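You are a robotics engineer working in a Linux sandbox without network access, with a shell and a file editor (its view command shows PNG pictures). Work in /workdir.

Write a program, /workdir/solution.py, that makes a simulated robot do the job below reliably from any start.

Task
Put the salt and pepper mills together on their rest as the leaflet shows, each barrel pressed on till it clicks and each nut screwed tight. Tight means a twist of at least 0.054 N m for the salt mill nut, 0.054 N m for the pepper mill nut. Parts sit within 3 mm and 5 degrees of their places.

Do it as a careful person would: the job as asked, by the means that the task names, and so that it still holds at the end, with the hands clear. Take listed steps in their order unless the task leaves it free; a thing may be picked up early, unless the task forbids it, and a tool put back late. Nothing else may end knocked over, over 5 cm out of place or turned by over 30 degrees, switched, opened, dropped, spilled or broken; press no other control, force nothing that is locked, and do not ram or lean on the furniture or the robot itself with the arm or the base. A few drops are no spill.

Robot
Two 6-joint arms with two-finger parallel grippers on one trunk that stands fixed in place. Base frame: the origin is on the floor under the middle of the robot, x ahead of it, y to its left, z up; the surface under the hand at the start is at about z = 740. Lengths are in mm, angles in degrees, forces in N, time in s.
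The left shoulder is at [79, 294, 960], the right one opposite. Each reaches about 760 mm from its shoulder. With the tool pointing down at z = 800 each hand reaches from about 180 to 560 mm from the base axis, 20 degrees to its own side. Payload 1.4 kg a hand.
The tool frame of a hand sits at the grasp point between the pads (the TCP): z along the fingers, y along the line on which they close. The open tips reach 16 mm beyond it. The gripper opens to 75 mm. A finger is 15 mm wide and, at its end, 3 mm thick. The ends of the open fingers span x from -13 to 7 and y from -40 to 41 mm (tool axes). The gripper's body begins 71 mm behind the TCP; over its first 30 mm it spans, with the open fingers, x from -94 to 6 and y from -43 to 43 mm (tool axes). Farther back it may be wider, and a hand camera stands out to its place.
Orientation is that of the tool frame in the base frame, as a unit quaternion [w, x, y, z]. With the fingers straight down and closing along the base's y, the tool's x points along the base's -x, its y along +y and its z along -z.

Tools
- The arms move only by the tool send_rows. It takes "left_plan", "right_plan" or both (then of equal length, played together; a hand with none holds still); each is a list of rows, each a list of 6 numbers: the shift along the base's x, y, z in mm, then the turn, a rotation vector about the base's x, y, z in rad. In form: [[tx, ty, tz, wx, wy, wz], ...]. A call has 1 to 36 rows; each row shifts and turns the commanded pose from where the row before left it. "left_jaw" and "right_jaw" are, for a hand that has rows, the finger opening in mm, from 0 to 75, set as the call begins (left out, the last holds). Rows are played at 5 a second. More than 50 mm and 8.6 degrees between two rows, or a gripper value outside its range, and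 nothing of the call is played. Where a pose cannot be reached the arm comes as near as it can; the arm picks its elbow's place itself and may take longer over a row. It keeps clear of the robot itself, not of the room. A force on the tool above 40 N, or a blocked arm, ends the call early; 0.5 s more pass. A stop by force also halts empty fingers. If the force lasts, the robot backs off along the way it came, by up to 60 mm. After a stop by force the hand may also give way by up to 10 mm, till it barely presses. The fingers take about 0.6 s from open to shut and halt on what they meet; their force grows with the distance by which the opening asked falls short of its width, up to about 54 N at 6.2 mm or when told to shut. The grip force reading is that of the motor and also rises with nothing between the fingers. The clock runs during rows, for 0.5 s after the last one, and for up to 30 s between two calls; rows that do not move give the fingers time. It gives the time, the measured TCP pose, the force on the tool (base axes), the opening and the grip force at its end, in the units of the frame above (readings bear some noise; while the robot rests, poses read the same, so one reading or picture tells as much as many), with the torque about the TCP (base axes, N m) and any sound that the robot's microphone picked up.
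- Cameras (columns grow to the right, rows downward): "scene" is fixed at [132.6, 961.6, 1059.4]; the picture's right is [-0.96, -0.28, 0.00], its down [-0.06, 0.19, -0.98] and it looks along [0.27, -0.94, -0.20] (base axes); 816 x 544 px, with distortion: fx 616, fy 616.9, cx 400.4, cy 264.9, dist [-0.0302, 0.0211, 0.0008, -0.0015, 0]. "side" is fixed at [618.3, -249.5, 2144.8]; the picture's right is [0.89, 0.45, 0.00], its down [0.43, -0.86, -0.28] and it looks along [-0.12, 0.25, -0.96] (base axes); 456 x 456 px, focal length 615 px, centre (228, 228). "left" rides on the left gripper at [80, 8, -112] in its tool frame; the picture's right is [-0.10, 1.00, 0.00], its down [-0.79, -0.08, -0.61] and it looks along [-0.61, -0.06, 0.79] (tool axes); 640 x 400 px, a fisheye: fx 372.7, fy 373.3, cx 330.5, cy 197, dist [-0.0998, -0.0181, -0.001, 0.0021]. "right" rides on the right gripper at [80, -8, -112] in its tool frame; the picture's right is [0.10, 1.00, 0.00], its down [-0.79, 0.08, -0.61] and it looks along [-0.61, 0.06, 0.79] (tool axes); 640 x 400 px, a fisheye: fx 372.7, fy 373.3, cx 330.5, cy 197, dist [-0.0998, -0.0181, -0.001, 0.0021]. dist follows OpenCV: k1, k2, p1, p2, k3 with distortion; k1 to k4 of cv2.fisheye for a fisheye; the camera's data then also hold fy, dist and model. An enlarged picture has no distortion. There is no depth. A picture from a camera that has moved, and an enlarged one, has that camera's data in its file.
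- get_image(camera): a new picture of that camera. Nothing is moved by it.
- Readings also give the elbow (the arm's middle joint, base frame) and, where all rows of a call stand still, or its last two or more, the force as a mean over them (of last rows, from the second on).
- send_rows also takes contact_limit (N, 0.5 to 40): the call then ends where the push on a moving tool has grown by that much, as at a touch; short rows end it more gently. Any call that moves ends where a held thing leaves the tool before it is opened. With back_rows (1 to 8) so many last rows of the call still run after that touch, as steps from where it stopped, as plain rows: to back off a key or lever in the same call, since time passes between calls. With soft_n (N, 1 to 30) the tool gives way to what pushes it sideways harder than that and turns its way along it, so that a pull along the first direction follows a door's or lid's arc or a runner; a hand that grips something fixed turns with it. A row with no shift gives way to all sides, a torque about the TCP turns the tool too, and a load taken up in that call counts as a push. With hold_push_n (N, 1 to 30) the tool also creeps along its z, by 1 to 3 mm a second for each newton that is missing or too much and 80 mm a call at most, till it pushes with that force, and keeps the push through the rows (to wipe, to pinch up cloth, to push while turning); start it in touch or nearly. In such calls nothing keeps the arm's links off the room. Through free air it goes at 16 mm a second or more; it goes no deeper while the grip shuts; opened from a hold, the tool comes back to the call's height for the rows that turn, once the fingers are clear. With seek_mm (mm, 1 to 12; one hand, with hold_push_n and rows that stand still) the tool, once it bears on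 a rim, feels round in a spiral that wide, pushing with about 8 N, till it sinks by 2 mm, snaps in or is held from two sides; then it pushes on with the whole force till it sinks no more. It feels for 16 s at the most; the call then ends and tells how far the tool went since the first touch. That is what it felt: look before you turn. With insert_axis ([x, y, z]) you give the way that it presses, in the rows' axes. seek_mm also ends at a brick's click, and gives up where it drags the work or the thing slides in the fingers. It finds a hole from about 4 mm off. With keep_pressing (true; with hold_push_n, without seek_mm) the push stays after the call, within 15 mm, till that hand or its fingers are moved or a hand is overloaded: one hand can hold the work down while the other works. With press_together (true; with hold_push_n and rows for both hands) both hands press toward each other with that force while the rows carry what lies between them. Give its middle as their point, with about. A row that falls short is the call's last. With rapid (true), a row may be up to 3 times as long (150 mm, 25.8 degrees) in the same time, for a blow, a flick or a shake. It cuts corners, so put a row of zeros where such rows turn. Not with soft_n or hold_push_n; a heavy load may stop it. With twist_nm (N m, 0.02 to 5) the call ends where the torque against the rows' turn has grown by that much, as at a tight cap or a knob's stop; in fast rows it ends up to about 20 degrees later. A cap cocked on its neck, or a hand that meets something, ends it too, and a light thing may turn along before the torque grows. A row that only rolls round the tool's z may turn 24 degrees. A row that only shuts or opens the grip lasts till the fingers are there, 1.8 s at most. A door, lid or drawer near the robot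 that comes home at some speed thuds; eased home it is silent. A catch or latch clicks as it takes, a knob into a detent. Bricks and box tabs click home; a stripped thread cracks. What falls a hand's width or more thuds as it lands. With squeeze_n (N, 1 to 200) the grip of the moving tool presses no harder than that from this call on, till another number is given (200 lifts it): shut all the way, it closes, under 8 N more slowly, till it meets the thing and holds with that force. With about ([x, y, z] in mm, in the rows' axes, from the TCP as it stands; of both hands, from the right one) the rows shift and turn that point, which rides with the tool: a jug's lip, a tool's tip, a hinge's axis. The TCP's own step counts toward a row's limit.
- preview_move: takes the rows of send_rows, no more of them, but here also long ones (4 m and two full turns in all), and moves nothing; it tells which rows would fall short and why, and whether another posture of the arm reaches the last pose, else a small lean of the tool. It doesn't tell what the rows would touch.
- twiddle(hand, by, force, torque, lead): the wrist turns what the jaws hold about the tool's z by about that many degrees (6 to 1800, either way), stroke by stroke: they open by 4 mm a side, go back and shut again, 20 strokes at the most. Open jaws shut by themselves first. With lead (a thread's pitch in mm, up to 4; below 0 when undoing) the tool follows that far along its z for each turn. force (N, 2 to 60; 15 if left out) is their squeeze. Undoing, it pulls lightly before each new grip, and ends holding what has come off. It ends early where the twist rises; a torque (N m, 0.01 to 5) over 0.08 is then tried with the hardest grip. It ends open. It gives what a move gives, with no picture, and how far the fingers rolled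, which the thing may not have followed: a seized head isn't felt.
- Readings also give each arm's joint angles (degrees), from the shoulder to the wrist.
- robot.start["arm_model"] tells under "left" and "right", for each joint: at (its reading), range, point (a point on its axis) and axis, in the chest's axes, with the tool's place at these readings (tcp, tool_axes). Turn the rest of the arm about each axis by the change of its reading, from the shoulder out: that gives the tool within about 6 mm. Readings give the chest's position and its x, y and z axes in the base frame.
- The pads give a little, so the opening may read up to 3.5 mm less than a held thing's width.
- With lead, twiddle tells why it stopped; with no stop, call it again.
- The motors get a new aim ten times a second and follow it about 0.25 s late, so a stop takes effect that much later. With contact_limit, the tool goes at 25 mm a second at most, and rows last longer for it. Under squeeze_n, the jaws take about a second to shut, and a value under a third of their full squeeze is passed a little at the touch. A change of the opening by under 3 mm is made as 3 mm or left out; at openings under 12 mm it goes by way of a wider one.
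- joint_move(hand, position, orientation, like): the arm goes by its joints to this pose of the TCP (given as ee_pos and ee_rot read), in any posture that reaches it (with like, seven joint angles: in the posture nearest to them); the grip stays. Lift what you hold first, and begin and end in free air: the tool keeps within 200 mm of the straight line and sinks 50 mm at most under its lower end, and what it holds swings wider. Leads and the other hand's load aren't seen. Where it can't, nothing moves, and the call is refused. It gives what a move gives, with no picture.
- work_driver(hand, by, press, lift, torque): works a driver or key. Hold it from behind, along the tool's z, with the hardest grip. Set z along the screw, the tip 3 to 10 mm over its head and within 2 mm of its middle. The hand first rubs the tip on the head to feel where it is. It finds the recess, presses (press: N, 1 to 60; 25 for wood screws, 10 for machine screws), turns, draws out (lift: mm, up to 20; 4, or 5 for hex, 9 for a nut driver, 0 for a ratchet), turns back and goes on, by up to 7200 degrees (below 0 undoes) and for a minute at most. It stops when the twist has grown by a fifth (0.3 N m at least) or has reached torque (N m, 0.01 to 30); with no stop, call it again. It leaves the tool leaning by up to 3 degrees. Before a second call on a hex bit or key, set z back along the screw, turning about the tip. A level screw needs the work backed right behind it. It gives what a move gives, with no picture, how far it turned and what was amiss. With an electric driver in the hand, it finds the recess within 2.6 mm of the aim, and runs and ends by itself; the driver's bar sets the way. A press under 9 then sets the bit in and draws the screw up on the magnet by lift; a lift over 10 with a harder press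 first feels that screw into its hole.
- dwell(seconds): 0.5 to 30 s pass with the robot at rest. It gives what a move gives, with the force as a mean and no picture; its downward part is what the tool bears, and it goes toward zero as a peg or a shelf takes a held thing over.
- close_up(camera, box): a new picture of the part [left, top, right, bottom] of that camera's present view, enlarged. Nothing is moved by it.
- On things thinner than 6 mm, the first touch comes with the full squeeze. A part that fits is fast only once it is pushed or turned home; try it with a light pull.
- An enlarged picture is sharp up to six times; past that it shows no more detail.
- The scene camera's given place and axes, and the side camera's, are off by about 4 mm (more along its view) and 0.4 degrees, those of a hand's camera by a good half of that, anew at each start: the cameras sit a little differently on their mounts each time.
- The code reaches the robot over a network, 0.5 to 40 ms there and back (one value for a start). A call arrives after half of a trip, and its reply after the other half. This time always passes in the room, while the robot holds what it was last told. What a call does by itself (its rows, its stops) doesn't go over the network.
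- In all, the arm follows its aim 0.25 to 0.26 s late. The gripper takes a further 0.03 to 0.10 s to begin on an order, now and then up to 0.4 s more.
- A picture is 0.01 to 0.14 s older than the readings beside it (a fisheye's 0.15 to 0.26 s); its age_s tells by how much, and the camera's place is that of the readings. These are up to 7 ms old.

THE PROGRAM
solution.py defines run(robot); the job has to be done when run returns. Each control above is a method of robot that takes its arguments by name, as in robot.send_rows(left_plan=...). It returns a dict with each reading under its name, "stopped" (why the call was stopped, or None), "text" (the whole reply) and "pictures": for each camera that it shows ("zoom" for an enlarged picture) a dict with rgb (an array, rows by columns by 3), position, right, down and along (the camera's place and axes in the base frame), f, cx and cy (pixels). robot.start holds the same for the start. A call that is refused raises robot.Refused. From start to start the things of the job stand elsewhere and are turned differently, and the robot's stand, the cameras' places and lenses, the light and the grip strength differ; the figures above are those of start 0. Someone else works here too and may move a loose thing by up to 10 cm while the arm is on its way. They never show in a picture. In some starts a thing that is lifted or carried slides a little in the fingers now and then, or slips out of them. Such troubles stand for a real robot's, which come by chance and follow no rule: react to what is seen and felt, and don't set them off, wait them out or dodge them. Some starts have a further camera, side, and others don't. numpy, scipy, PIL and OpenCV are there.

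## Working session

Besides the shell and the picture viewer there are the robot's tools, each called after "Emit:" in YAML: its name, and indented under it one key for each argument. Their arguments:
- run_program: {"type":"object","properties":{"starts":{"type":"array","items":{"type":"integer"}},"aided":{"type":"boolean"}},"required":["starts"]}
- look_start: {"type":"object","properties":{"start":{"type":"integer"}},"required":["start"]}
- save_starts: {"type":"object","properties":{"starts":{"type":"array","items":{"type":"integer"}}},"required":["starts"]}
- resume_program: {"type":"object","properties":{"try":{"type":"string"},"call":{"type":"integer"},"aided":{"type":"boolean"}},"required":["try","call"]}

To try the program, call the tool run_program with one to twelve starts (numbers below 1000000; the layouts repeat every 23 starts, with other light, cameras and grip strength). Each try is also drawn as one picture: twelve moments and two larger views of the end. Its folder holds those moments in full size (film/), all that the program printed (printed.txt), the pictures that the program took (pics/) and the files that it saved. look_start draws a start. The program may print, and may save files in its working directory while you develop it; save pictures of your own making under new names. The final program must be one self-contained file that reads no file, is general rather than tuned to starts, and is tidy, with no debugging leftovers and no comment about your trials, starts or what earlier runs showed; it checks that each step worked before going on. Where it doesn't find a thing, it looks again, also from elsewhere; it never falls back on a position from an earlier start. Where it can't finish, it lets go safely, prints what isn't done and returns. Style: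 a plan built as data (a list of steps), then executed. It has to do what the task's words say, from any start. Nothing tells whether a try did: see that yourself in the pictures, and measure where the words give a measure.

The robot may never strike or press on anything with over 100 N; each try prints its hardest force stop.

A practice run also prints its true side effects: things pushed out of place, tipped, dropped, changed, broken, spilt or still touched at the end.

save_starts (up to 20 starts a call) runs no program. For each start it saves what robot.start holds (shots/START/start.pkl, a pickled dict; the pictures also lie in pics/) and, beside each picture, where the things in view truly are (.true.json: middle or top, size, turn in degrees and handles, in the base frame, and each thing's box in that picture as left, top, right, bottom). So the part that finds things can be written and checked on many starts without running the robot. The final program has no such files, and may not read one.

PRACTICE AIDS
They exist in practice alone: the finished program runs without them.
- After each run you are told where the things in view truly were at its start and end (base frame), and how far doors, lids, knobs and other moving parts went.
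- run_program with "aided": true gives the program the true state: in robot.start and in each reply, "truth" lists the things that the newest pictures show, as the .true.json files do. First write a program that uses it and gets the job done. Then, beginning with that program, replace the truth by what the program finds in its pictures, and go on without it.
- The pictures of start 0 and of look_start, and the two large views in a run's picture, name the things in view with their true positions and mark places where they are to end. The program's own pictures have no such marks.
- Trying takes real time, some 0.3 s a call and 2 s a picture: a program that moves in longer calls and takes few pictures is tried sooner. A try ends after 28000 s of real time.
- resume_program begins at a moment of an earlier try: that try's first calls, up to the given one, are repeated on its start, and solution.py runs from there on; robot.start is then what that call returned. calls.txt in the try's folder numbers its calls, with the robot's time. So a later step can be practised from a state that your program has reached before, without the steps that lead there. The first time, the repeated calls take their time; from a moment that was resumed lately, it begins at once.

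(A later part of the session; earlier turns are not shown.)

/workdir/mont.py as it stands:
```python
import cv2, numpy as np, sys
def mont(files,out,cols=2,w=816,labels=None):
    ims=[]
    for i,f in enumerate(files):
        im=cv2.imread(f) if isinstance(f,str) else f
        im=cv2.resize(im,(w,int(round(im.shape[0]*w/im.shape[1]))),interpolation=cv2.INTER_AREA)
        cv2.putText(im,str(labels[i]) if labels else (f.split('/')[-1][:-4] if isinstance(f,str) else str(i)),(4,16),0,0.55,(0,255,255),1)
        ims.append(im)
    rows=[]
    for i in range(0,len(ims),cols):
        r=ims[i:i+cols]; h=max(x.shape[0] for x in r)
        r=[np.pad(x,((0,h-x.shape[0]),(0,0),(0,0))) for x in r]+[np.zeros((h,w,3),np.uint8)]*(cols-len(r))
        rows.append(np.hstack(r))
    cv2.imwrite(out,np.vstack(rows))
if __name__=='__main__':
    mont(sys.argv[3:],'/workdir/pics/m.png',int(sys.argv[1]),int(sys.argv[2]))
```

```bash
cd /workdir; wc -l m/*.py; cat m/f_scene.py
```

```text
   203 m/a_geometry.py
   296 m/b_shapes.py
   235 m/c_vision.py
   182 m/d_belief.py
   195 m/e_arm.py
   357 m/f_scene.py
   390 m/g_planner.py
   822 m/h_job.py
  2680 total
from e_arm import *


# ---------------------------------------------------------------- the things on the table

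TEMPLATES = {kind: Template(shape) for kind, shape in SHAPES.items() if kind != 'fingers'}
TABLE_CELLS = grid(np.arange(180, 840, 10.0), np.arange(-640, 641, 10.0), [TABLE])
KEY_STEP = 0.5 * DEG
BARE, FARTHEST = 0.035, 725
HIDDEN, GONE, THERE, MOVED = range(4)
COUNTS = {'holder': 1, **{kind: 2 for kind in PARTS}}
USUAL_RESTINGS = [(kind, SHAPES[kind].restings[kind == 'barrel']) for kind in COUNTS if kind != 'shaft']
ALL_RESTINGS = [(kind, resting) for kind in COUNTS for resting in SHAPES[kind].restings]
LIKELY = {'rest': 0.6, 'holder': 0.62, 'barrel': 0.5}
WARMTH = {'shaft': 3, 'ring': 4}
TONE_GAPS = {'foot': 1.4, 'shaft': 0.6, 'ring': 1.1, 'barrel': 1.4, 'head': 1.4, 'nut': 1.4}
Sighting = namedtuple('Sighting', 'kind pose centre support evidence')


def lying(shape, T, shift_mm, turn_deg):
    """The covariance, in its own axes, of a thing that lies or leans in about this pose. A short one may rock on its side."""
    level = inverse(T) @ shift(*T[:3, 3])
    turn_deg *= 1 if tilt(T) > 0.1 else 0.5
    rocks = abs(T[2, 2]) < 0.9 and shape.height < 40
    loose = spread(2, 2, 2, 6, 6, 0) if shape.leans(T) else rocks * spread(0.7, 0.7, 0, 5, 5, 0)
    return turned(level, spread(shift_mm, shift_mm, 0.2, 0.15, 0.15, turn_deg)) + turned(shift(*shape.centre), loose)


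def within_reach(point):
    return any(np.linalg.norm((point - shoulder(side))[:2]) < FARTHEST for side in SIDES)


def shows_burr(found):
    """Whether the fit of a shaft is borne out at its burr; any straight edge bears out its bar."""
    burr = found.backing[found.points[:, 2] < BAR_BOTTOM]
    return burr.sum() > 0.25 * max(len(burr), 40)


class Thing(Frame):
    """A thing with its pose. Its doubt is how it may have been displaced since it was last seen."""

    def __init__(self, belief):
        super().__init__(belief, None, np.eye(4), np.zeros((6, 6)))
        self.tones = []

    def become(self, kind, parent, local, covariance, doubt):
        self.kind, self.shape, self.doubt = kind, SHAPES[kind], doubt
        self.reset(parent, local, covariance)
        self.supports, self.misses = [], 0
        self.forget_key()

    def forget_key(self):
        self.votes, self.key_felt = np.zeros(round((self.shape.key_period or KEY_STEP) / KEY_STEP)), False

    @property
    def key(self):
        """The angle of its slots, lugs or square in its own axes."""
        return self.votes.argmax() * KEY_STEP

    def feel_key(self, direction):
        """Takes in that a flat of the thing faces in this direction."""
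        x, y, _ = direction @ self.pose[:3, :3]
        self.votes = 1.0 * (np.arange(len(self.votes)) == round(np.arctan2(y, x) / KEY_STEP) % len(self.votes))
        self.key_felt = True

    @property
    def tone(self):
        tones, weights = np.transpose([(0, 1e-6), *self.tones])
        return np.average(tones, weights=weights)

    @property
    def trust(self):
        """How well most pictures bear the thing out; a single one counts for less."""
        return np.median([*self.supports, 0.2])

    @property
    def keyed_pose(self):
        return self.pose @ spin(2, self.key)

    @property
    def centre(self):
        return carry(self.pose, self.shape.centre[None])[0]

    @property
    def corners(self):
        return carry(self.pose, self.shape.corners)

    def edges(self, T):
        return self.shape.edges(inverse(T)[:3, 3], self.key if self.votes.any() else None)


class Scene:
    """All things found so far, and the looking that finds and follows them."""

    def __init__(self, belief, arms):
        self.belief, self.arms = belief, arms
        self.things, self.lost, self.decoys, self.spare = [], [], [], Thing(self.belief)
        self.busy, self.surveying, self.unsorted = np.full(len(TABLE_CELLS), np.inf), True, set()

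    def of_kind(self, kind):
        return [thing for thing in self.things if thing.kind == kind]

    def add(self, kind, parent, local, covariance, doubt):
        """A thing of this kind has been found: one that was lost, or else a new one, which is yet to be told from its twin."""
        thing = next((thing for thing in self.lost if thing.kind == kind), None) or Thing(self.belief)
        if thing in self.lost:
            self.lost.remove(thing)
        elif kind in TONE_GAPS:
            self.unsorted.add(kind)
        thing.become(kind, parent, local, covariance, doubt)
        self.things.append(thing)
        return thing

    def lose(self, thing):
        """The thing is no longer where it was last seen."""
        thing.hang_on(None)
        self.things.remove(thing)
        self.lost.append(thing)

    def standing_in(self, holder):
        return [thing for thing in self.things if thing.parent is holder]

    def dismiss(self, thing):
        """What was taken for a thing is something else, and nothing stands in it."""
        self.things = [other for other in self.things if thing not in (other, other.parent)]
        self.decoys.append(thing)

    def unhidden(self, arm, view, thing):
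        """A function that keeps those of a thing's edges that neither a hand nor another thing hides."""
        to_camera = inverse(arm.camera.pose)
        hands = [(other, inverse(to_camera @ other.hand.pose)) for other in self.arms if thing.kind != 'fingers'
                 and (other is arm or np.linalg.norm(other.hand.pose[:3, 3] - thing.centre) < 200)]
        sight = unit(thing.centre - arm.camera.pose[:3, 3])
        others = [(other.shape, inverse(to_camera @ other.pose)) for other in self.things if other is not thing
                  and np.linalg.norm(np.cross(other.centre - thing.centre, sight))
                  < np.linalg.norm(other.shape.corners[-1] - other.shape.centre) + np.linalg.norm(thing.shape.corners[-1] - thing.shape.centre)]

        def keep(T, edges):
            seen = carry(T, edges.points)
            shown = view.holds(view.project(seen))
            for other, back in hands:
                shown &= ~hand_hides(back[:3, 3], carry(back, seen), other.opening, 0.7 if other is arm else 1.2)
            for shape, back in others:
                if shown.any():
                    shown[shown] = ~shape.hides(back[:3, 3], carry(back, seen[shown]))
            return pick_edges(edges, shown)

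        return keep

    def measure(self, arm, view, thing, doubt=0.0, least_shown=0.0):
        """The fit of a thing in the view, or None if too little of it shows."""
        T, H = thing.seen_from(arm.camera)
        if not view.holds(view.project(carry(T, thing.shape.skin))).any():
            return None
        keep, whole = self.unhidden(arm, view, thing), thing.edges(T)
        points = keep(T, whole).points
        if len(points) < max(25, least_shown * len(whole.points)):
            return None
        covariance = H @ self.belief.covariance @ H.T + model_error(T, points) + doubt
        return fit(view, T, covariance, lambda T: keep(T, thing.edges(T)))

    def observe(self, arm, view, thing, least_shown=0.15, doubt=1):
        """Takes in what the view shows of a thing, and tells whether it is HIDDEN, GONE, THERE or MOVED a little.

        doubt scales how far from its believed pose the thing is also looked for. Where the rest seems to have moved,
        it may as well be the arm that is off.
        """
        found = self.measure(arm, view, thing, 0.0, least_shown)
        if found is None:
            return HIDDEN
        displaced = self.measure(arm, view, thing, doubt ** 2 * thing.doubt) if doubt else None
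        moved = displaced is not None and displaced.support > found.support + (0.07 if found.surprise < 20 else -0.03)
        found = displaced if moved else found
        thing.supports.append(found.support)
        note('observe', arm, view, thing, found, moved)
        if found.support < (0.33 + 0.05 * doubt if moved else 0.28):
            return GONE
        if moved:
            thing.loosen(doubt ** 2 * thing.doubt)
            arm.hand.drift(1, 40 * (thing.kind == 'rest'))
        softened = np.linalg.inv(np.eye(6) + found.information @ model_error(found.pose, found.points))
        self.belief.update(thing.seen_from(arm.camera)[1], softened @ found.information, softened @ found.pull)
        if thing.kind in self.unsorted and not isinstance(thing.parent, Hand) and found.support > 0.4:
            self.read_tone(arm, view, thing)
        if thing.shape.key_period and not thing.key_felt:
            self.read_key(arm, view, thing, found.pose)
        return MOVED if moved else THERE

    def read_key(self, arm, view, thing, T):
        """Votes on the angle of a thing's key.

        An edge counts as much as a turn would move it across itself, and a view as much as it has one clear answer.
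        """
        keep, eye, votes = self.unhidden(arm, view, thing), inverse(T)[:3, 3], np.zeros(len(thing.votes))
        near, pixels_a_mm = T @ spin(2, np.arange(-6, 6) * KEY_STEP), view.f / T[2, 3]
        for k in range(6, len(votes), 12):
            edges = keep(T, thing.shape.key_edges(eye, k * KEY_STEP))
            if len(edges.points):
                relief, stroke = view.relief(moved_edges(near, edges))
                way = unit(view.project(carry(near @ spin(2, 0.01), edges.points)) - view.project(carry(near, edges.points)))
                weight = np.linalg.norm(stroke, axis=-1) / pixels_a_mm * (1 - (way * unit(stroke)).sum(-1) ** 2)
                votes[k - 6:k + 6] = (relief * weight).sum(1) / (weight.sum(1) + 10)
        votes = gaussian_filter1d(votes, 1.2, mode='wrap') - gaussian_filter1d(votes, 16, mode='wrap')
        rival = np.roll(votes, -votes.argmax())[16:-16].max() / max(votes.max(), 1e-6)
        clear = np.clip(2 * (1 - rival), 0.1, 1)
        thing.votes = (1 - 0.3 * clear) * thing.votes + clear * np.maximum(votes, 0) * min(1, pixels_a_mm / 6) ** 2
        note('key', view, thing, T, 100 * votes)

    def read_tone(self, arm, view, thing):
        """Notes how pale the thing's wall is beside what it stands on, which is high for the salt mill's parts.

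        Its ceramic burrs are warmer in hue than the steel ones, its other parts cooler than wood and brass.
        Glare makes any wall pale, so the darker part of the wall counts.
        """
        T = inverse(arm.camera.pose) @ thing.pose
        wall, facing = thing.shape.wall(inverse(T)[:3, 3])
        shown = self.unhidden(arm, view, thing)(T, wall).points
        floor = carry(thing.parent.pose, thing.parent.shape.corners)[:, 2].max() if thing.parent else TABLE
        radius = np.linalg.norm((carry(thing.pose, thing.shape.skin) - thing.centre)[:, :2], axis=1).max()
        around = carry(inverse(arm.camera.pose), arc((*thing.centre[:2], floor), radius + 11, 2.0).points)
        around = around[view.holds(view.project(around))]
        if len(shown) > 20 and len(around) > 20:
            colours = (sample(view.image, view.project(points)).T for points in (carry(T, shown), around))
            own, beside = (np.log(green) + WARMTH.get(thing.kind, -6) * (red - blue) / (red + blue) for red, green, blue in colours)
            weight = facing ** 2 * len(shown) / len(wall.points) * min(view.f / T[2, 3], 4)
            thing.tones.append((np.percentile(own, 20) - np.median(beside), weight))

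    def look(self, arms, *things, frame=None, doubt=1):
        """Takes a close picture of the things with each arm, and tells for each thing whether it is HIDDEN, GONE or THERE.

        Where one picture moves a thing, the pictures before it are taken in once more.
        """
        frame = np.concatenate([thing.corners for thing in things]) if frame is None else frame
        views, answers = [(arm, arm.picture(frame)) for arm in arms], []
        for (arm, view), rest in itertools.product(views, set(self.of_kind('rest')) - set(things)):
            self.observe(arm, view, rest, doubt=min(doubt, 1))
        for thing in things:
            seen = []
            for k, (arm, view) in enumerate(views):
                seen.append(self.observe(arm, view, thing, doubt=doubt))
                for earlier in views[:k] if seen[-1] == MOVED else []:
                    self.observe(*earlier, thing, doubt=0)
            answers.append(min(max(seen), THERE))
        return answers

    def see_fingers(self, arm):
        """Places the camera on its hand by where it sees the open fingers."""
        self.spare.become('fingers', arm.hand, np.eye(4), spread(0.1, 0.1, 0.1, 0.05, 0.05, 0.05), 0.0)
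        self.observe(arm, arm.picture(self.spare.corners), self.spare)

    def sightings(self, arm, view, restings, hint=None):
        """What the view seems to show besides the known things, best first; with a hint, only what is near it."""
        camera, mount, found = arm.camera.pose, arm.camera.local, []
        cells = grid(*(np.arange(4.0, size, 8) for size in view.size[::-1]))[:, ::-1]
        open_view = ~hand_hides(mount[:3, 3], carry(mount, 300 * view.rays(cells)), arm.opening, 3).reshape(view.size[1] // 8, -1)
        low, high = (hint.centre - 30, hint.centre + 30) if hint else (TABLE_CELLS[0], TABLE_CELLS[-1])

        def spots(step):
            places = grid(np.arange(low[0], high[0], step), np.arange(low[1], high[1], step), [TABLE + 10])
            seen = carry(inverse(camera), places)
            pixels = view.project(seen)
            shown = view.holds(pixels, 10) & (seen[:, 2] < 600)
            columns, rows = (pixels[shown] // 8).astype(int).T
            return places[shown][open_view[rows, columns], :2]

        def guesses(kind, resting):
            """A nut on its side mirrors the table and shows little outline, so each spot of its size is tried at all bearings."""
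            if kind == 'nut' and abs(resting[2, 2]) < 0.5:
                return [(kind, T @ turn @ resting) for _, T in guesses(kind, np.eye(4)) for turn in spin(2, np.arange(0, 360, 20) * DEG)]
            best = detect(view, camera, open_view, TEMPLATES[kind], resting, spots, self.floor, 2 if hint else 5)
            return [(kind, T) for score, T in best if score > 0.33]

        hinted = [(hint.kind, hint.pose)] if hint else []
        for kind, T in itertools.chain(hinted, *(guesses(*way) for way in restings)):
            shape = SHAPES[kind]
            self.spare.become(kind, None, T, lying(shape, T, 1.5, 2), 0.0)
            if shape.round and not within_reach(self.spare.centre) or self.explained(self.spare.centre, camera[:3, 3]) \
                    or shape.leans(T) and self.nearest(carry(T, shape.skin)) > 10:
                continue
            good = self.measure(arm, view, self.spare, 0.0, 0.65)
            if good and good.support > 0.36 and (kind != 'shaft' or shows_burr(good)):
                T, length = camera @ good.pose, np.sqrt(len(good.points) * getattr(shape, 'step', 2.0))
                T, support = (T, good.support - 0.1) if shape.leans(T) else (self.laid(kind, T), good.support)
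                found.append(Sighting(kind, T, carry(T, shape.centre[None])[0], support, (support - 0.25) * length))
        return sorted(found, key=lambda sighting: -sighting.evidence)

    def explained(self, point, eye):
        """Whether a known thing is at the point or in front of it."""
        return self.nearest(point + unit(eye - point) * np.arange(0, 200, 4.0)[:, None]) < 2

    def nearest(self, points):
        """The least distance from the points to a known thing."""
        return min((thing.shape.distance(carry(inverse(thing.pose), points)).min() for thing in self.things + self.decoys), default=np.inf)

    def scan(self, arm, restings, least=0.0):
        """Looks from where the arm is for things that lie in one of these ways, and adds those that fit at least so well."""
        view, kinds = arm.picture(), {kind for kind, _ in restings}
        others = set(COUNTS if self.surveying else PARTS) - kinds if 'rest' not in kinds else []
        rivals = restings + [usual for usual in USUAL_RESTINGS if usual[0] in others]
        for thing in sorted(self.things, key=lambda thing: -len(thing.shape.skin)):
            self.observe(arm, view, thing, 0.6, doubt=int(not thing.shape.round))
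        self.map_table(arm, view)
        tried = []
        for hint in self.sightings(arm, view, restings):
            shape, centre = SHAPES[hint.kind], hint.centre
            if hint.support < LIKELY.get(hint.kind, 0.42) or self.explained(centre, arm.camera.pose[:3, 3]) \
                    or any(np.linalg.norm(centre - other) < 15 for other in tried):
                continue
            tried.append(centre)
            close = arm.picture(carry(hint.pose, shape.corners))
            best = self.sightings(arm, close, rivals, hint)
            note('inspect', hint, best, close)
            on_print = not self.surveying and self.busy[cdist(TABLE_CELLS, [centre]).argmin()] > BARE
            if best and best[0].kind in kinds and best[0].support > max(least, 0.65 * on_print, LIKELY.get(best[0].kind, 0.42)):
                shape, T = SHAPES[best[0].kind], best[0].pose
                thing = self.add(best[0].kind, None, T, lying(shape, T, 6, 3), lying(shape, T, 8, 6))
                self.observe(arm, close, thing)
                if thing.kind == 'holder':
                    self.find_shafts(arm, thing)
                if least:
                    return

    def floor(self, places):
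        """The height of what a thing at each place would lie on: the table or, if it has fallen there, the rest or the holder."""
        heights = np.full(len(places), TABLE)
        for block in [] if self.surveying else self.of_kind('rest') + self.of_kind('holder'):
            inside = block.shape.distance(carry(inverse(block.pose), np.c_[places[:, :2], np.full(len(places), TABLE + 5)])) < 0
            heights[inside] = TABLE + block.shape.corners[-1, 2]
        return heights

    def laid(self, kind, T):
        """The pose nearest to T in which a thing of this kind lies at rest."""
        shape = SHAPES[kind]
        resting = min(shape.restings, key=lambda R: abs(tilt(R) - tilt(T)))
        centre = carry(T, shape.centre[None])[0]
        bearing = np.arctan2(T[1, 2], T[0, 2]) if abs(resting[2, 2]) < 0.999 else heading(T @ inverse(resting))
        level = shift(*centre[:2], self.floor(centre[None])[0]) @ spin(2, bearing) @ resting
        return level @ spin(2, heading(inverse(level) @ T))

    def find_shafts(self, arm, holder):
        """Looks into both sockets of the holder. One that is found again is empty where its shaft has been taken."""
        count = len(self.standing_in(holder)) or 2
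        self.things = [thing for thing in self.things if thing.parent is not holder]
        for x in (-32, 32):
            shaft = self.add('shaft', holder, shift(x, 0, 13), spread(0.5, 0.5, 0.3, 1, 1, 0), spread(1, 1, 1, 2, 2, 0))
            self.observe(arm, arm.picture(shaft.corners), shaft)
        for shaft in sorted(self.standing_in(holder), key=lambda shaft: -sum(shaft.supports))[count:]:
            self.things.remove(shaft)

    def map_table(self, arm, view):
        """Keeps, for each cell of the table, the least contrast that any view showed round it."""
        seen, mount = carry(inverse(arm.camera.pose), TABLE_CELLS), arm.camera.local
        pixels = view.project(seen)
        shown = view.holds(pixels, 12) & (seen[:, 2] < 600) & ~hand_hides(mount[:3, 3], carry(mount, seen), arm.opening, 6)
        contrast = cv2.dilate(cv2.blur(view.contrast, (3, 3)), np.ones((21, 21), np.uint8))
        columns, rows = pixels[shown].astype(int).T
        self.busy[shown] = np.minimum(self.busy[shown], contrast[rows, columns])
```

```bash
cd /workdir; cat m/h_job.py | sed -n 1,420p
```

```text
from g_planner import *


# ---------------------------------------------------------------- the work

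SURVEY = [(x, y, pitch) for y, order in ((120, 1), (370, -1))
          for x, pitch in ((280, -10), (390, 2), (470, 15), (500, 28))[::order]]
MIDDLE, LOOK_ABOVE = (450, 0), 22
LAG, MOST_LAG, TOUCH = 3.5, 9.0, 3.0
ON_FLATS, WITHIN_FLANGE = 6.6, 36
FIRST_STROKE, NUT_JAW, OVER_NUT = 90 * DEG, 42, 22
TIGHT, SURE_TWIST = 54, 130
ATTEMPTS = 14


def first_stroke(centre):
    """The motions of the hand in the stroke that starts a nut on its thread."""
    return swung(centre, -FIRST_STROKE * np.array([1, 2, 3]) / 3)


class Mill:
    def __init__(self, name, x):
        self.name, self.recess = name, shift(x, 9.5, 13)
        self.parts, self.presses = {}, 0
        self.clicked = self.latched = self.snug = self.tight = False

    def covers(self, part):
        """Whether the part is in this mill, with a later one on over it."""
        return part in list(filter(None, map(self.parts.get, PARTS)))[:-1]


class Job:
    def __init__(self, robot):
        belief, self.troubles = Belief(), (Trouble, robot.Refused, ValueError, LookupError)
        self.arms = [Arm(robot, belief, side) for side in ('right', 'left')]
        self.arms[0].other, self.arms[1].other = self.arms[::-1]
        self.scene = Scene(belief, self.arms)
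        self.planner = Planner(self.scene, self.arms)
        self.mills = {'salt': Mill('salt', -50), 'pepper': Mill('pepper', 50)}
        self.calibrated = self.looked_over = False

    @property
    def rest(self):
        return next(thing for thing in self.scene.things + self.scene.lost if thing.kind == 'rest')

    # -- getting about

    def travel(self, arm, T, jaw=None):
        """Goes to the pose once the other arm is out of the way."""
        if not arm.other.parked and not arm.other.held:
            try:
                self.park(arm.other)
            except NoPath:
                self.park(arm)
                self.park(arm.other)
        self.go(arm, T, jaw)

    def go(self, arm, T, jaw=None):
        """Goes to the pose. The fingers are set as it leaves or, if they have no room there, as it arrives."""
        jaw = None if jaw == arm.jaw else jaw
        late = jaw is not None and min(self.planner.room(arm, arm.hand.pose, opening) for opening in (jaw, arm.opening)) < 10
        corners, paces = self.planner.route(arm, T, arm.opening if late or jaw is None else jaw)
        arm.drop_trim()
        arm.move(corners, paces, 0 if late else 2, jaw=None if late else jaw)
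        if np.linalg.norm(arm.miss(T)) > 25:
            raise Trouble(f'something holds the {arm.side} hand back')
        if late:
            arm.hold(3, jaw=jaw)
        arm.rebase(0.5)

    def park(self, arm):
        self.go(arm, parking(arm.side))
        arm.parked = True

    # -- finding the things

    def sees(self, arm, thing):
        """Looks at a thing, and farther round if it is not just where it is believed to be."""
        if self.scene.look([arm], thing) != [GONE]:
            return True
        around = np.concatenate([thing.corners + 25 * step for step in np.r_[np.eye(3), -np.eye(3)]])
        return self.scene.look([arm], thing, frame=around, doubt=3) == [THERE]

    def see(self, arm, thing):
        """Looks at a thing that has to be there. If it is gone, it or what it stands in is lost; a covered part cannot be gone."""
        if self.sees(arm, thing) or any(mill.covers(thing) for mill in self.mills.values()):
            return
        if thing is not arm.held:
            carried_off = isinstance(thing.parent, Thing) and thing.parent.kind == 'holder' and not self.sees(arm, thing.parent)
            self.lose(thing.parent if carried_off else thing)
        raise Trouble(f'the {thing.kind} is not where it should be')

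    def lose(self, thing):
        self.unseat(thing)
        self.scene.lose(thing)

    def survey(self, order):
        """Takes the hands over the table in this order of their poses, and gives the arm at each."""
        views = []
        for arm, (x, y, pitch) in itertools.product(self.arms, SURVEY):
            back, lean = grid([0, 15, 30], [0, 4, 8, 12]).T
            poses = shift(x - back, -y * SIDES[arm.side], 970) @ tool_turn(0, (pitch + lean) * DEG)
            views.append((arm, poses[arm.reaches(poses).argmax()]))
        for arm, T in sorted(views, key=lambda view: order(*view)):
            self.travel(arm, T)
            yield arm

    def visit(self, point, distance, aside=0.0):
        """Takes the hand that sees the point best to its view, this far aside of straight on, and gives that arm."""
        options = []
        for arm in self.arms:
            bearing = np.arctan2(*(point - shoulder(arm.side))[1::-1])
            cost, T = self.planner.vantage(arm, point, distance, bearing + aside, 15 * DEG)
            options.append((cost + arm.parked, arm, T))
        cost, arm, T = min(options, key=lambda option: option[0])
        if not np.isfinite(cost):
            raise NoPath('no hand gets a view of the place')
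        self.travel(arm, T, 75)
        return arm

    def tour(self, place, *asides):
        """Visits views of the table that begin with the place and then spread from it, once from each side, and gives the arm at each."""
        place = np.r_[place[:2], TABLE]
        spots = sorted(grid([300, 480, 660], np.arange(-440, 441, 220), [TABLE]), key=lambda spot: np.linalg.norm(spot - place))
        for aside, (point, more) in itertools.product(asides, [(place, 0), (place, 50), *((spot, 0) for spot in spots)]):
            with suppress(NoPath):
                yield self.visit(point, 350, (aside + more) * DEG * np.sign(point[1] + 1))

    def look_again(self, thing, aside):
        with suppress(NoPath):
            self.scene.look([self.visit(thing.centre, 280, aside * DEG)], thing, doubt=0)

    def is_real(self, thing):
        """Looks from more sides at a thing that few pictures bear out; a print, a chance edge or a block with no shaft does not pass."""
        for aside in (-40, 40, 0):
            if 0.1 < thing.trust < 0.45 and len(thing.supports) < 4:
                self.look_again(thing, aside)
        return thing.trust > 0.32 and (thing.kind != 'holder' or any(map(self.is_real, self.scene.standing_in(thing))))

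    def sees_in_mill(self, mill, part):
        """Whether a lost part is seen, from any of three sides, to have dropped into its place in the mill."""
        self.scene.add(part.kind, None, part.pose, part.doubt, part.doubt)
        self.seat(mill, part)
        for aside in (0, 40, -40):
            with suppress(NoPath):
                if self.sees(self.visit(part.centre, 200, aside * DEG), part) and max(part.supports, default=0) > 0.5:
                    return True
        self.lose(part)
        return False

    def seek(self, thing):
        """Finds a lost thing again: in the mill over which it was lost, else lying on the table, else leaning on something."""
        last, shape = thing.centre, thing.shape
        for mill in self.mills.values():
            if thing.kind in PARTS and thing.kind not in mill.parts and self.on_mill(mill, last) and self.sees_in_mill(mill, thing):
                return
        faint = thing.kind in ('nut', 'shaft')
        for aside, poses, least in ((0, shape.restings, 0.45 if faint else 0.55), (-45, shape.restings + shape.leanings, 0.42)):
            for arm in self.tour(last, aside):
                self.scene.scan(arm, [(thing.kind, T) for T in poses], least)
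                if thing in self.scene.things and not self.is_real(thing):
                    self.lose(thing)
                if thing in self.scene.things:
                    thing.doubt = thing.doubt + shape.round * spread(3, 3, 3, 4, 4, 0)
                    return
        raise Hopeless(f'the {thing.kind} cannot be found again')

    def has_rest(self):
        return bool(self.scene.of_kind('rest'))

    def find_rest(self):
        for arm in self.arms:
            self.go(arm, shift(300, -300 * SIDES[arm.side], 980) @ tool_turn(0, 0), 75)
            self.scene.see_fingers(arm)
        for arm in itertools.chain(self.survey(lambda _, T: (abs(T[1, 3]), abs(T[0, 3] - 380) // 60)), self.tour(MIDDLE, 0, -45)):
            self.scene.scan(arm, [('rest', np.eye(4))], 0.6)
            if self.has_rest():
                return
        raise Hopeless('the rest is not found')

    def calibrate(self):
        """Each hand looks at the rest from three sides, which shows how its arm truly stands."""
        for arm in sorted(self.arms, key=lambda arm: arm.parked):
            bearing = np.arctan2(*(self.rest.centre - shoulder(arm.side))[1::-1])
            for yaw, pitch in ((-35, 20), (0, 0), (35, 20)):
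                self.travel(arm, self.planner.vantage(arm, self.rest.centre, 330, bearing + yaw * DEG, pitch * DEG)[1])
                self.see(arm, self.rest)
            self.scene.see_fingers(arm)
        self.calibrated = True

    def sift(self):
        """Dismisses the finds that are not real, and gives the kinds of which too few are left."""
        for thing in [thing for thing in self.scene.things if thing.kind in COUNTS and thing.parent is None]:
            if not self.is_real(thing):
                self.scene.dismiss(thing)
        return [kind for kind, count in COUNTS.items() if len(self.scene.of_kind(kind)) < count]

    def find_parts(self):
        """Surveys the table, and tours it while parts are missing. The last tour gives dismissed finds a second chance."""
        for arm in self.survey(lambda arm, _: arm.parked):
            self.scene.scan(arm, USUAL_RESTINGS)
        missing = self.sift()
        for aside, restings, afresh in ((0, USUAL_RESTINGS, False), (-45, ALL_RESTINGS, False), (30, USUAL_RESTINGS, True)):
            self.scene.decoys = [decoy for decoy in self.scene.decoys if not (afresh and decoy.kind in missing)]
            for arm in self.tour(MIDDLE, aside) if missing else []:
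                self.scene.scan(arm, [(kind, resting) for kind, resting in restings if kind in missing])
                missing = self.sift()
                if not missing:
                    break
        if missing:
            raise Hopeless(f'a {missing[0]} is not found')
        for kind, count in COUNTS.items():
            for thing in sorted(self.scene.of_kind(kind), key=lambda thing: -thing.trust)[count:]:
                self.scene.dismiss(thing)
        self.planner.take_stock()
        self.scene.surveying = False

    def tell_apart(self):
        """Looks from more sides at each loose part whose tone is poorly read or close to that of its twin."""
        for kind in sorted(self.scene.unsorted - set(self.mills['salt'].parts)):
            pair = self.scene.of_kind(kind)
            for aside, part in itertools.product((0, -40, 40), pair):
                if sum(weight for _, weight in part.tones) < 0.4 or np.ptp([twin.tone for twin in pair]) < TONE_GAPS[kind]:
                    self.look_again(part, aside)
        note('things', self)
        self.scene.unsorted.clear()

    def choose_part(self, mill, kind):
        """The part of this kind that belongs to the mill: the paler one is the salt mill's."""
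        pair = sorted(self.scene.of_kind(kind), key=lambda thing: thing.tone)
        free = [thing for thing in pair if all(thing is not other.parts.get(kind) for other in self.mills.values())]
        return mill.parts.get(kind) or free[-1 if mill.name == 'salt' else 0]

    # -- taking and setting down

    def come_down_on(self, arm, part, grasp):
        """Puts the open fingers round the part, and gives the pose that the hand should have there; None if that has to be planned anew."""
        planned = part.keyed_pose @ grasp
        jaw = self.planner.roomiest(arm, planned, max(PARTS[part.kind].width, 52 * (part.kind == 'barrel')), [part])
        self.travel(arm, shift(z=HOVER) @ planned, WITHIN_FLANGE if part.kind == 'collar' and tilt(part.pose) < 25 * DEG else jaw)
        self.see(arm, part)
        turn = heading(inverse(part.pose) @ planned @ inverse(grasp))
        if part.kind in ('ring', 'shaft'):
            turn += wrap(part.key - turn, part.shape.key_period)
        grasp = spin(2, turn) @ grasp
        change = step_between(planned, part.pose @ grasp)
        if np.linalg.norm(change[:3]) > 6 or np.linalg.norm(change[3:]) > 10 * DEG:
            return None
        arm.glide(shift(z=14) @ part.pose @ grasp)
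        arm.rebase()
        self.see(arm, part)
        arm.glide(shift(z=3) @ part.pose @ grasp, 6)
        arm.rebase()
        arm.play([arm.joints(part.pose @ grasp)])
        arm.settle(part.pose @ grasp)
        return part.pose @ grasp

    def grip(self, arm, part, T):
        """Takes the part with the hand at the pose; False if the fingers have strayed or met a standing shaft's corners, and must come anew."""
        arm.shut(32)
        note('grip', arm, part, arm.miss(T) @ T[:3, :3])
        if np.linalg.norm((arm.miss(T) @ T[:3, :3])[::2]) > 4 + part.misses:
            part.misses += 1
            self.let_go(arm)
            return False
        if not arm.has(part):
            self.lose(part)
            raise Trouble(f'the {part.kind} is not between the fingers')
        if part.kind == 'shaft' and arm.opening < ON_FLATS:
            part.feel_key(arm.hand.pose[:3, 1])
        elif part.kind == 'shaft' and tilt(part.pose) < 25 * DEG and not part.key_felt:
            part.feel_key((spin(2, np.pi / 4) @ arm.hand.pose)[:3, 1])
            self.let_go(arm)
            return False
        self.unseat(part)
        part.hang_on(arm.hand)
        at_pads = inverse(part.local) @ shift(*GRIP_POINT)
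        part.loosen(turned(at_pads, spread(0.5, 3, 0.3, 2, 0.7, 0.7)))
        for along in (-8, 8):
            part.confine(arm.hand, (at_pads[2, 3] + along) * UP, 1, 0, 0.15)
        part.doubt = turned(at_pads, spread(2.5, 0.3, 2.5, 1, 5, 1)) + spread(0, 0, 14 * (part.kind == 'shaft'), 0, 0, 0)
        arm.held = part
        return True

    def lift(self, arm):
        """Raises the held part straight up, till it is clear of what it stood in or on."""
        part = arm.held
        own, others = skins([part]), skins(thing for thing in self.scene.things if thing is not part)
        under = others[cdist(others[:, :2], np.r_[own, [part.centre]][:, :2]).min(1) < 10]
        clear = max(under[:, 2].max(initial=0) + 14, TABLE + 28)
        for _ in range(5):
            rise = clear - skins([part])[:, 2].min()
            if rise < 2:
                return
            T = shift(z=rise + 3) @ arm.hand.pose
            if arm.reaches(T):
                arm.glide(T, 8)
            else:
                arm.move(self.planner.way_up(arm, arm.hand.pose, T[2, 3], 0), 8)
            arm.rebase()
        raise Trouble(f'the {part.kind} does not come up')

    def let_go(self, arm):
        arm.relax()
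        arm.open(self.planner.roomiest(arm, arm.hand.pose, arm.opening))
        arm.held = None

    @staticmethod
    def back_off(arm, height):
        """Raises the open hand by the height, or by as much of it as it reaches."""
        poses = shift(z=height * np.array([1, 0.7, 0.4])) @ arm.hand.pose
        for T in poses[arm.reaches(poses)][:1]:
            arm.glide(T, 10)

    def lower(self, arm, pose_at, entry, bottom):
        """Lowers the held part, steering it until it is at the entry; True if it meets something above the bottom.

        pose_at(height) is the part's way. It is counted in heights above the place where the part belongs.
        Where the part stays behind, the hand pushes rather than asks for more, since a soft arm would stray sideways and jam it.
        """
        part, pauses, push = arm.held, 0, 0.0
        height = asked = self.height(part, pose_at)
        while height > bottom:
            off = np.linalg.norm((part.pose[:3, 3] - pose_at(height)[:3, 3])[:2])
            sliding = max(bottom, 0) + 12 < height < entry - 16
            if push:
                asked = height - LAG
            elif height > entry + 0.5 and off > np.interp(height - entry, (4, 10, 12), (1.1, 2.5, 99)) and pauses < 6:
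                pauses += 1
            else:
                asked = max(min(asked, height + 1) - (5 if sliding or height > entry + 9 else 2.5), height - MOST_LAG)
            arm.play([arm.joints(pose_at(asked) @ inverse(part.local), push, part.local[:3, 3])])
            before, height = height, self.height(part, pose_at)
            note('lower', arm, asked, pose_at(asked) @ inverse(part.local), push)
            if push >= TOUCH and before - height < 1:
                return True
            if height - asked > LAG - bool(push) and before - height < 1:
                push += 1
            else:
                if (height > entry + 0.5 or sliding) and not push:
                    arm.rebase(0.6, arm.joints(pose_at(height) @ inverse(part.local)))
                push = 0.0
        return False

    @staticmethod
    def height(part, pose_at):
        return part.pose[2, 3] - pose_at(0)[2, 3]

    def wiggle(self, arm, pose_at, twist):
        """Rubs the held part round on what it has met, turning it to and fro; True if it sinks."""
        part = arm.held
        start = self.height(part, pose_at)
        for size in (0.4, 0.7, 1):
            turns = np.linspace(0, 4 * np.pi, 17)[1:]
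            path = [shift(*(5.5 * size * np.array([np.cos(a), np.sin(a)]))) @ pose_at(start - 2) @ spin(2, size * twist * np.sin(a / 2))
                    for a in turns]
            arm.play([arm.joints(T @ inverse(part.local), 1.5, part.local[:3, 3]) for T in [*path, pose_at(start - 2)]])
            note('wiggle', arm, start, self.height(part, pose_at))
            if self.height(part, pose_at) < max(start - 2, PARTS[part.kind].slides):
                return True
        return False

    def set_down(self, arm, T):
        part = arm.held
        self.travel(arm, shift(z=HOVER) @ T @ inverse(part.local))
        self.sees(arm, part)
        arm.glide(shift(z=12) @ T @ inverse(part.local))
        arm.rebase()
        self.lower(arm, lambda height: shift(z=height) @ T, 5, -1)
        self.let_go(arm)
        T = self.scene.laid(part.kind, part.pose)
        part.reset(None, T, lying(part.shape, T, 2, 2))
        part.doubt = lying(part.shape, T, 8, 6)
        if tilt(T) > 0.1:
            part.forget_key()
        self.back_off(arm, HOVER)
        self.see(arm, part)

    def put_aside(self, arm):
        """Sets the held part down at the free place that is easiest to reach; if need be, just as it is held."""
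        part = arm.held
        self.lift(arm)
        as_held = shift(*-part.centre[:2], -skins([part])[:, 2].min()) @ part.keyed_pose
        for poses in (None, [as_held]):
            options = [self.planner.best_turn(arm, stop) for stop in self.planner.free_places(part, poses)]
            cost, *choice = min(options, key=lambda option: option[0], default=[np.inf])
            if np.isfinite(cost):
                return self.set_down(arm, choice[1])
        raise Trouble(f'no place is found to set the {part.kind} down')

    def empty_hands(self, but=None):
        for arm in self.arms:
            if arm.held not in (None, but):
                self.put_aside(arm)

    # -- building the mills

    def seat_pose(self, mill, kind):
        """Where the part belongs, turned as its key asks."""
        guide = {'ring': 'foot', 'head': 'shaft'}.get(kind)
        T = self.rest.pose @ mill.recess @ shift(z=PARTS[kind].seat)
        return shift(*T[:3, 3]) @ spin(2, heading(mill.parts[guide].keyed_pose) if guide else 0.0)

    def on_mill(self, mill, point):
        return np.linalg.norm((point - self.seat_pose(mill, 'foot')[:3, 3])[:2]) < 40

    def standing(self, mill):
        return [self.rest, *mill.parts.values()]

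    @staticmethod
    def approach(kind):
        """The height above its seat at which the part is brought over the mill."""
        return LOOK_ABOVE + {'foot': RECESS, 'shaft': SHAPES['foot'].height}.get(kind, SHAFT_TIP) - PARTS[kind].seat

    def goal(self, mill, kind):
        handling, T = PARTS[kind], self.seat_pose(mill, kind)
        onward = np.zeros(len(TURNS))
        motions = shift(z=np.array([0.5, 1]) * (self.approach(kind) + 10 - handling.slides))
        if kind in ('ring', 'head'):
            onward[np.abs(wrap(BEARINGS[0], SHAPES[kind].key_period)) > 0.01] = np.inf
```

```bash
cd /workdir; grep -n "inspect foot\|see foot" runs/031_start149/log.txt | cut -c1-220 | head -30; echo; sed -n 55,62p runs/034_start149/log.txt | cut -c1-250; sed -n 326,332p runs/034_start149/log.txt | cut -c1-250; ls runs/034_start149 runs/034_start149/v | head -30
```

```text
60:[53] v31 inspect foot 0.49 at [ 486.2 -378.2] -> []
66:[56] v33 inspect foot 0.54 at [ 486.4 -378.1] -> [('foot', 0.64, 11.4), ('foot', 0.63, 11.0), ('head', 0.36, 1.5)]
67:[56] v33 r see foot 0.64 s1 n641 d[-0.   0.   0.9  0.   0.1] 
69:[58] v34 r see foot 0.58 s2 n582 d[-1.2  0.7  1.5 -0.1  0.1] 
97:[80] v47 inspect foot 0.49 at [453.8 279.6] -> [('foot', 0.61, 10.6), ('foot', 0.61, 10.6)]
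98:[80] v47 l see foot 0.61 s2 n651 d[ 0.1  0.1 -1.   0.4 -0.3] 
106:[84] v50 l see foot 0.51 s2 n550 d[ 1.4 -1.2 -1.5  0.  -0.1] 
133:[88] v52 r see foot 0.70 s0 n557 d[-0.3 -0.2  0.3  0.  -0.2] 
135:[90] v53 r see foot 0.75 s0 n501 d[-0.3 -0.1  0.1  0.  -0.1] 
138:[96] v54 r see foot 0.73 s0 n443 d[-0.   0.1 -0.   0.3 -0.2] 
143:[101] v56 r see foot 0.72 s0 n437 d[-0.  -0.  -0.  -0.   0.1] 
145:[101] v57 l see foot 0.74 s2 n193 d[-1.1  1.7 -0.8 -0.3 -0.1] 
150:[104] v60 r see foot 0.71 s0 n437 d[-0.1 -0.1  0.2  0.1  0.1] 
152:[104] v61 l see foot 0.72 s3 n198 d[-0.5 -0.1 -0.4 -0.1 -0.1] 
173:[122] v66 l see foot 0.68 s1 n161 d[-1.2  0.3  0.2 -0.1 -0.2] 
175:[122] v67 r see foot 0.68 s1 n442 d[-0.5  0.2  0.1 -0.2 -0. ] 
180:[125] v68 l see foot 0.65 s2 n564 d[ 1.  -0.2 -0.5  0.1 -0.1] 
182:[127] v69 l see foot 0.66 s2 n539 d[ 0.6  0.1 -0.6  0.1  0. ] 
185:[133] v70 l see foot 0.65 s1 n473 d[ 0.5  0.2 -0.2 -0.  -0.2] 
190:[138] v72 l see foot 0.65 s1 n473 d[ 0.2 -0.2 -0.3 -0.  -0. ] 
192:[138] v73 r see foot 0.73 s1 n207 d[-1.  -0.  -0.9  0.3  0.3] 
197:[141] v76 l see foot 0.65 s0 n473 d[-0.1  0.   0.  -0.1  0. ] 
199:[141] v77 r see foot 0.73 s1 n199 d[ 0.1 -0.2  0.   0.1  0.1] 
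223:[162] v82 r see foot 0.61 s1 n182 d[-0.3  0.1  0.4 -0.1  0. ] 
225:[162] v83 l see foot 0.65 s2 n437 d[-0.3  0.5  0.2  0.   0.1] 
243:[182] v91 r see foot 0.69 s2 n393 d[-0.7 -0.5  0.7 -0.   0.2] 
245:[182] v92 l see foot 0.68 s0 n387 d[ 0.  -0.   0.1 -0.1 -0. ] 
252:[185] v97 r see foot 0.67 s1 n395 d[-0.3 -0.2  0.5 -0.1  0.1] 
254:[185] v98 l see foot 0.70 s4 n383 d[ 0.2  0.   0.1 -0.  -0. ] 
296:[225] v109 r see foot 0.62 s7 n199 d[-0.  -1.1  1.2  0.2 -0.2] 

[48] v27 inspect barrel 0.75 at [ 661.2 -328.2] -> [('barrel', 0.8, 11.5), ('barrel', 0.8, 11.3)]
[48] v27 r see barrel 0.80 s2 n330 d[-0.  -0.   0.7 -0.3 -0.4] 
[50] v28 r see barrel 0.76 s2 n321 d[ 0.6  1.  -0.4  0.  -0.2] 
[51] v29 inspect foot 0.46 at [ 485.8 -377.6] -> [('ring', 0.43, 2.2)]
[51] v29 r see ring 0.40 s1 n118 d[ 0.7 -0.2  0.2  0.  -0.6] 
[51]     key 46.0 now 46.0 peak 8 next 5 world 46.0
[53] v30 r see barrel 0.72 s4 n331 d[ 1.4 -1.2  0.5 -0.  -0.2] 
[53] v30 r see ring 0.72 s3 n182 d[-0.6  0.4 -0.4 -0.2  0. ] 
[167] v81 r see barrel 0.73 s5 n240 d[ 0.6  0.2 -1.5  0.2  0.2] 
[167] v81 r see ring 0.42 s12 n173 d[ 0.6 -0.5  0.7 -0.4  0.1] 
[167]     key 46.0 now 61.0 peak 4 next 4 world 46.0
[167] v81 r see sleeve 0.63 s5 n221 d[-1.3 -0.8  1.2 -0.2  0.2] 
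[168] v82 inspect foot 0.43 at [ 461.5 -368.5] -> []
[171] v83 l see barrel 0.91 s2 n208 d[-1.7 -0.6  0.2 -0.1  0.1] 
[171] v83 l see foot 0.55 s1 n573 d[ 0.7 -0.3 -0.8 -0.2  0. ] 
runs/034_start149:
calls.txt
ck_0.pkl
ck_1.pkl
ck_2.pkl
ck_27.pkl
film
film.png
log.txt
pics
printed.txt
solution.py
tap.pkl
v

runs/034_start149/v:
001.jpg
002.jpg
003.jpg
004.jpg
005.jpg
006.jpg
007.jpg
008.jpg
009.jpg
010.jpg
011.jpg
012.jpg
013.jpg
014.jpg
```

```bash
cd /workdir; grep -n "see ring" runs/034_start149/log.txt | cut -c1-150 | head -70; python3 mont.py 2 640 runs/034_start149/v/028.jpg runs/034_start149/v/029.jpg runs/034_start149/v/030.jpg runs/034_start149/v/081.jpg
```

```text
19:[30] v13 r see ring 0.72 s0 n162 d[-0.1 -0.   0.3 -0.4 -0.1] 
23:[33] v15 r see ring 0.70 s2 n145 d[ 1.  -0.1  0.4  0.  -0.7] 
41:[41] v22 r see ring 0.73 s10 n190 d[-1.3 -0.2  1.7 -0.2 -0.4] 
45:[42] v23 r see ring 0.82 s0 n173 d[ 0.1  0.  -0.2 -0.1 -0.3] 
59:[51] v29 r see ring 0.40 s1 n118 d[ 0.7 -0.2  0.2  0.  -0.6] 
62:[53] v30 r see ring 0.72 s3 n182 d[-0.6  0.4 -0.4 -0.2  0. ] 
64:[53] v30 r see ring 0.45 s5 n191 d[-0.9  0.   2.5 -0.2 -0.4] 
68:[55] v31 r see ring 0.43 s3 n185 d[-1.5  0.3  3.  -0.1  0.1] 
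80:[62] v35 l see ring 0.84 s2 n182 d[ 0.7  0.7  0.3 -0.1 -0.1] 
85:[64] v36 l see ring 0.82 s1 n181 d[-0.4 -0.   0.7 -0.2 -0.3] 
87:[66] v37 l see ring 0.87 s2 n189 d[-0.6  1.5  0.5 -0.  -0.2] 
111:[88] v50 r see ring 0.31 s11 n189 d[-0.8 -1.9  2.9 -0.7 -0.8] 
117:[90] v51 r see ring 0.76 s2 n171 d[-0.7 -0.3  0.9 -0.1 -0.5] 
131:[92] v52 r see ring 0.81 s1 n173 d[-0.1 -0.6  0.7 -0.2 -0.3] 
138:[94] v53 r see ring 0.78 s1 n173 d[-0.2 -0.2  0.3 -0.2 -0.4] 
158:[98] v55 r see ring 0.78 s1 n171 d[-0.6 -0.5  0.9 -0.1 -0.2] 
164:[100] v56 r see ring 0.71 s13 n191 d[-0.2 -0.9 -0.7  0.   0.2] 
167:[100] v56 r see ring 0.45 s9 n107 d[ 0.5 -0.6  0.5  0.2 -0.2] 
180:[103] v57 l see ring 0.85 s1 n174 d[ 1.1 -0.7 -0.6 -0.2 -0. ] 
183:[105] v58 l see ring 0.84 s1 n107 d[-0.6 -0.   2.2 -0.3 -0.3] 
185:[105] v58 l see ring 0.28 s2 n172 d[ 0.4 -0.5 -0.2  0.7  0.1] 
191:[107] v59 l see ring 0.78 s1 n168 d[-0.8  0.4  0.7 -0.1 -0.2] 
204:[113] v61 l see ring 0.82 s2 n182 d[ 0.1 -0.8 -0.5 -0.2 -0.1] 
207:[116] v62 r see ring 0.39 s23 n176 d[ 0.5 -1.1  1.3 -0.3  0.1] 
215:[123] v64 r see ring 0.42 s5 n174 d[ 2.4 -0.6  1.9 -0.3 -0.6] 
225:[137] v68 l see ring 0.78 s1 n175 d[-0.  -0.6 -0.1 -0.4  0. ] 
227:[137] v68 l see ring 0.23 s5 n175 d[-0.4  0.8  1.1  0.1  0. ] 
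239:[139] v69 l see ring 0.79 s1 n169 d[ 0.7 -1.  -0.7 -0.4 -0.2] 
242:[139] v69 l see ring 0.86 s0 n167 d[ 0.1 -0.  -0.1 -0.1  0. ] 
256:[143] v72 l see ring 0.76 s1 n173 d[-0.1 -0.1  0.1 -0.6  0.1] 
259:[143] v72 l see ring 0.81 s2 n133 d[ 0.2  0.1 -0.2 -0.2 -0.1] 
261:[143] v72 l see ring 0.24 s3 n173 d[-0.3  0.9  0.9  0.1 -0.1] 
271:[147] v74 l see ring 0.73 s2 n168 d[ 0.2 -0.   0.1 -0.5  0.2] 
274:[147] v74 l see ring 0.81 s0 n181 d[ 0.2 -0.2 -0.4 -0.2 -0.1] 
282:[150] v75 r see ring 0.69 s3 n179 d[ 0.7  0.4 -0.7  0.   0.2] 
285:[150] v75 r see ring 0.72 s3 n168 d[ 0.1 -0.5  0.4  0.2 -0.3] 
287:[150] v75 r see ring 0.32 s7 n167 d[-1.   0.2  2.2 -0.2 -0.4] 
299:[153] v76 l see ring 0.81 s1 n172 d[ 1.2 -1.2 -1.1 -0.  -0. ] 
305:[155] v77 l see ring 0.38 s6 n173 d[ 1.4 -2.   3.  -0.1  0.1] 
324:[164] v80 l see ring 0.82 s1 n171 d[-0.3 -0.5 -0.2 -0.2  0.2] 
327:[167] v81 r see ring 0.42 s12 n173 d[ 0.6 -0.5  0.7 -0.4  0.1] 
336:[173] v84 l see ring 0.41 s2 n139 d[1.1 0.3 1.3 0.1 0.1] 
342:[179] v87 r see ring 0.46 s9 n153 d[-1.3  0.2  1.9 -0.3 -0.5] 
362:[193] v94 l see ring 0.79 s2 n131 d[ 0.3 -0.5 -0.4 -0.1 -0.2] 
365:[193] v94 l see ring 0.74 s1 n177 d[ 0.2 -0.1 -0.1 -0.1 -0.2] 
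373:[195] v95 l see ring 0.81 s2 n168 d[ 1.1 -0.8 -0.8 -0.2 -0.3] 
381:[197] v96 l see ring 0.81 s1 n171 d[ 0.9 -0.8 -0.8 -0.1 -0.2] 
393:[199] v97 l see ring 0.79 s2 n178 d[-0.5  0.2  0.6 -0.1 -0.3] 
398:[202] v98 r see ring 0.58 s1 n178 d[ 1.2 -0.2 -1.5  0.   0. ] 
401:[202] v98 r see ring 0.36 s18 n172 d[-0.5 -0.1  1.2  0.3  0.1] 
431:[215] v103 l see ring 0.84 s2 n189 d[-0.1 -0.2 -0.9 -0.1 -0.1] 
433:[219] v104 r see ring 0.39 s2 n191 d[-0.7 -0.8  1.3 -0.3 -0. ] 
438:[229] v106 r see ring 0.41 s2 n172 d[ 1.8 -0.3  0.8 -0.3 -0.2] 
```

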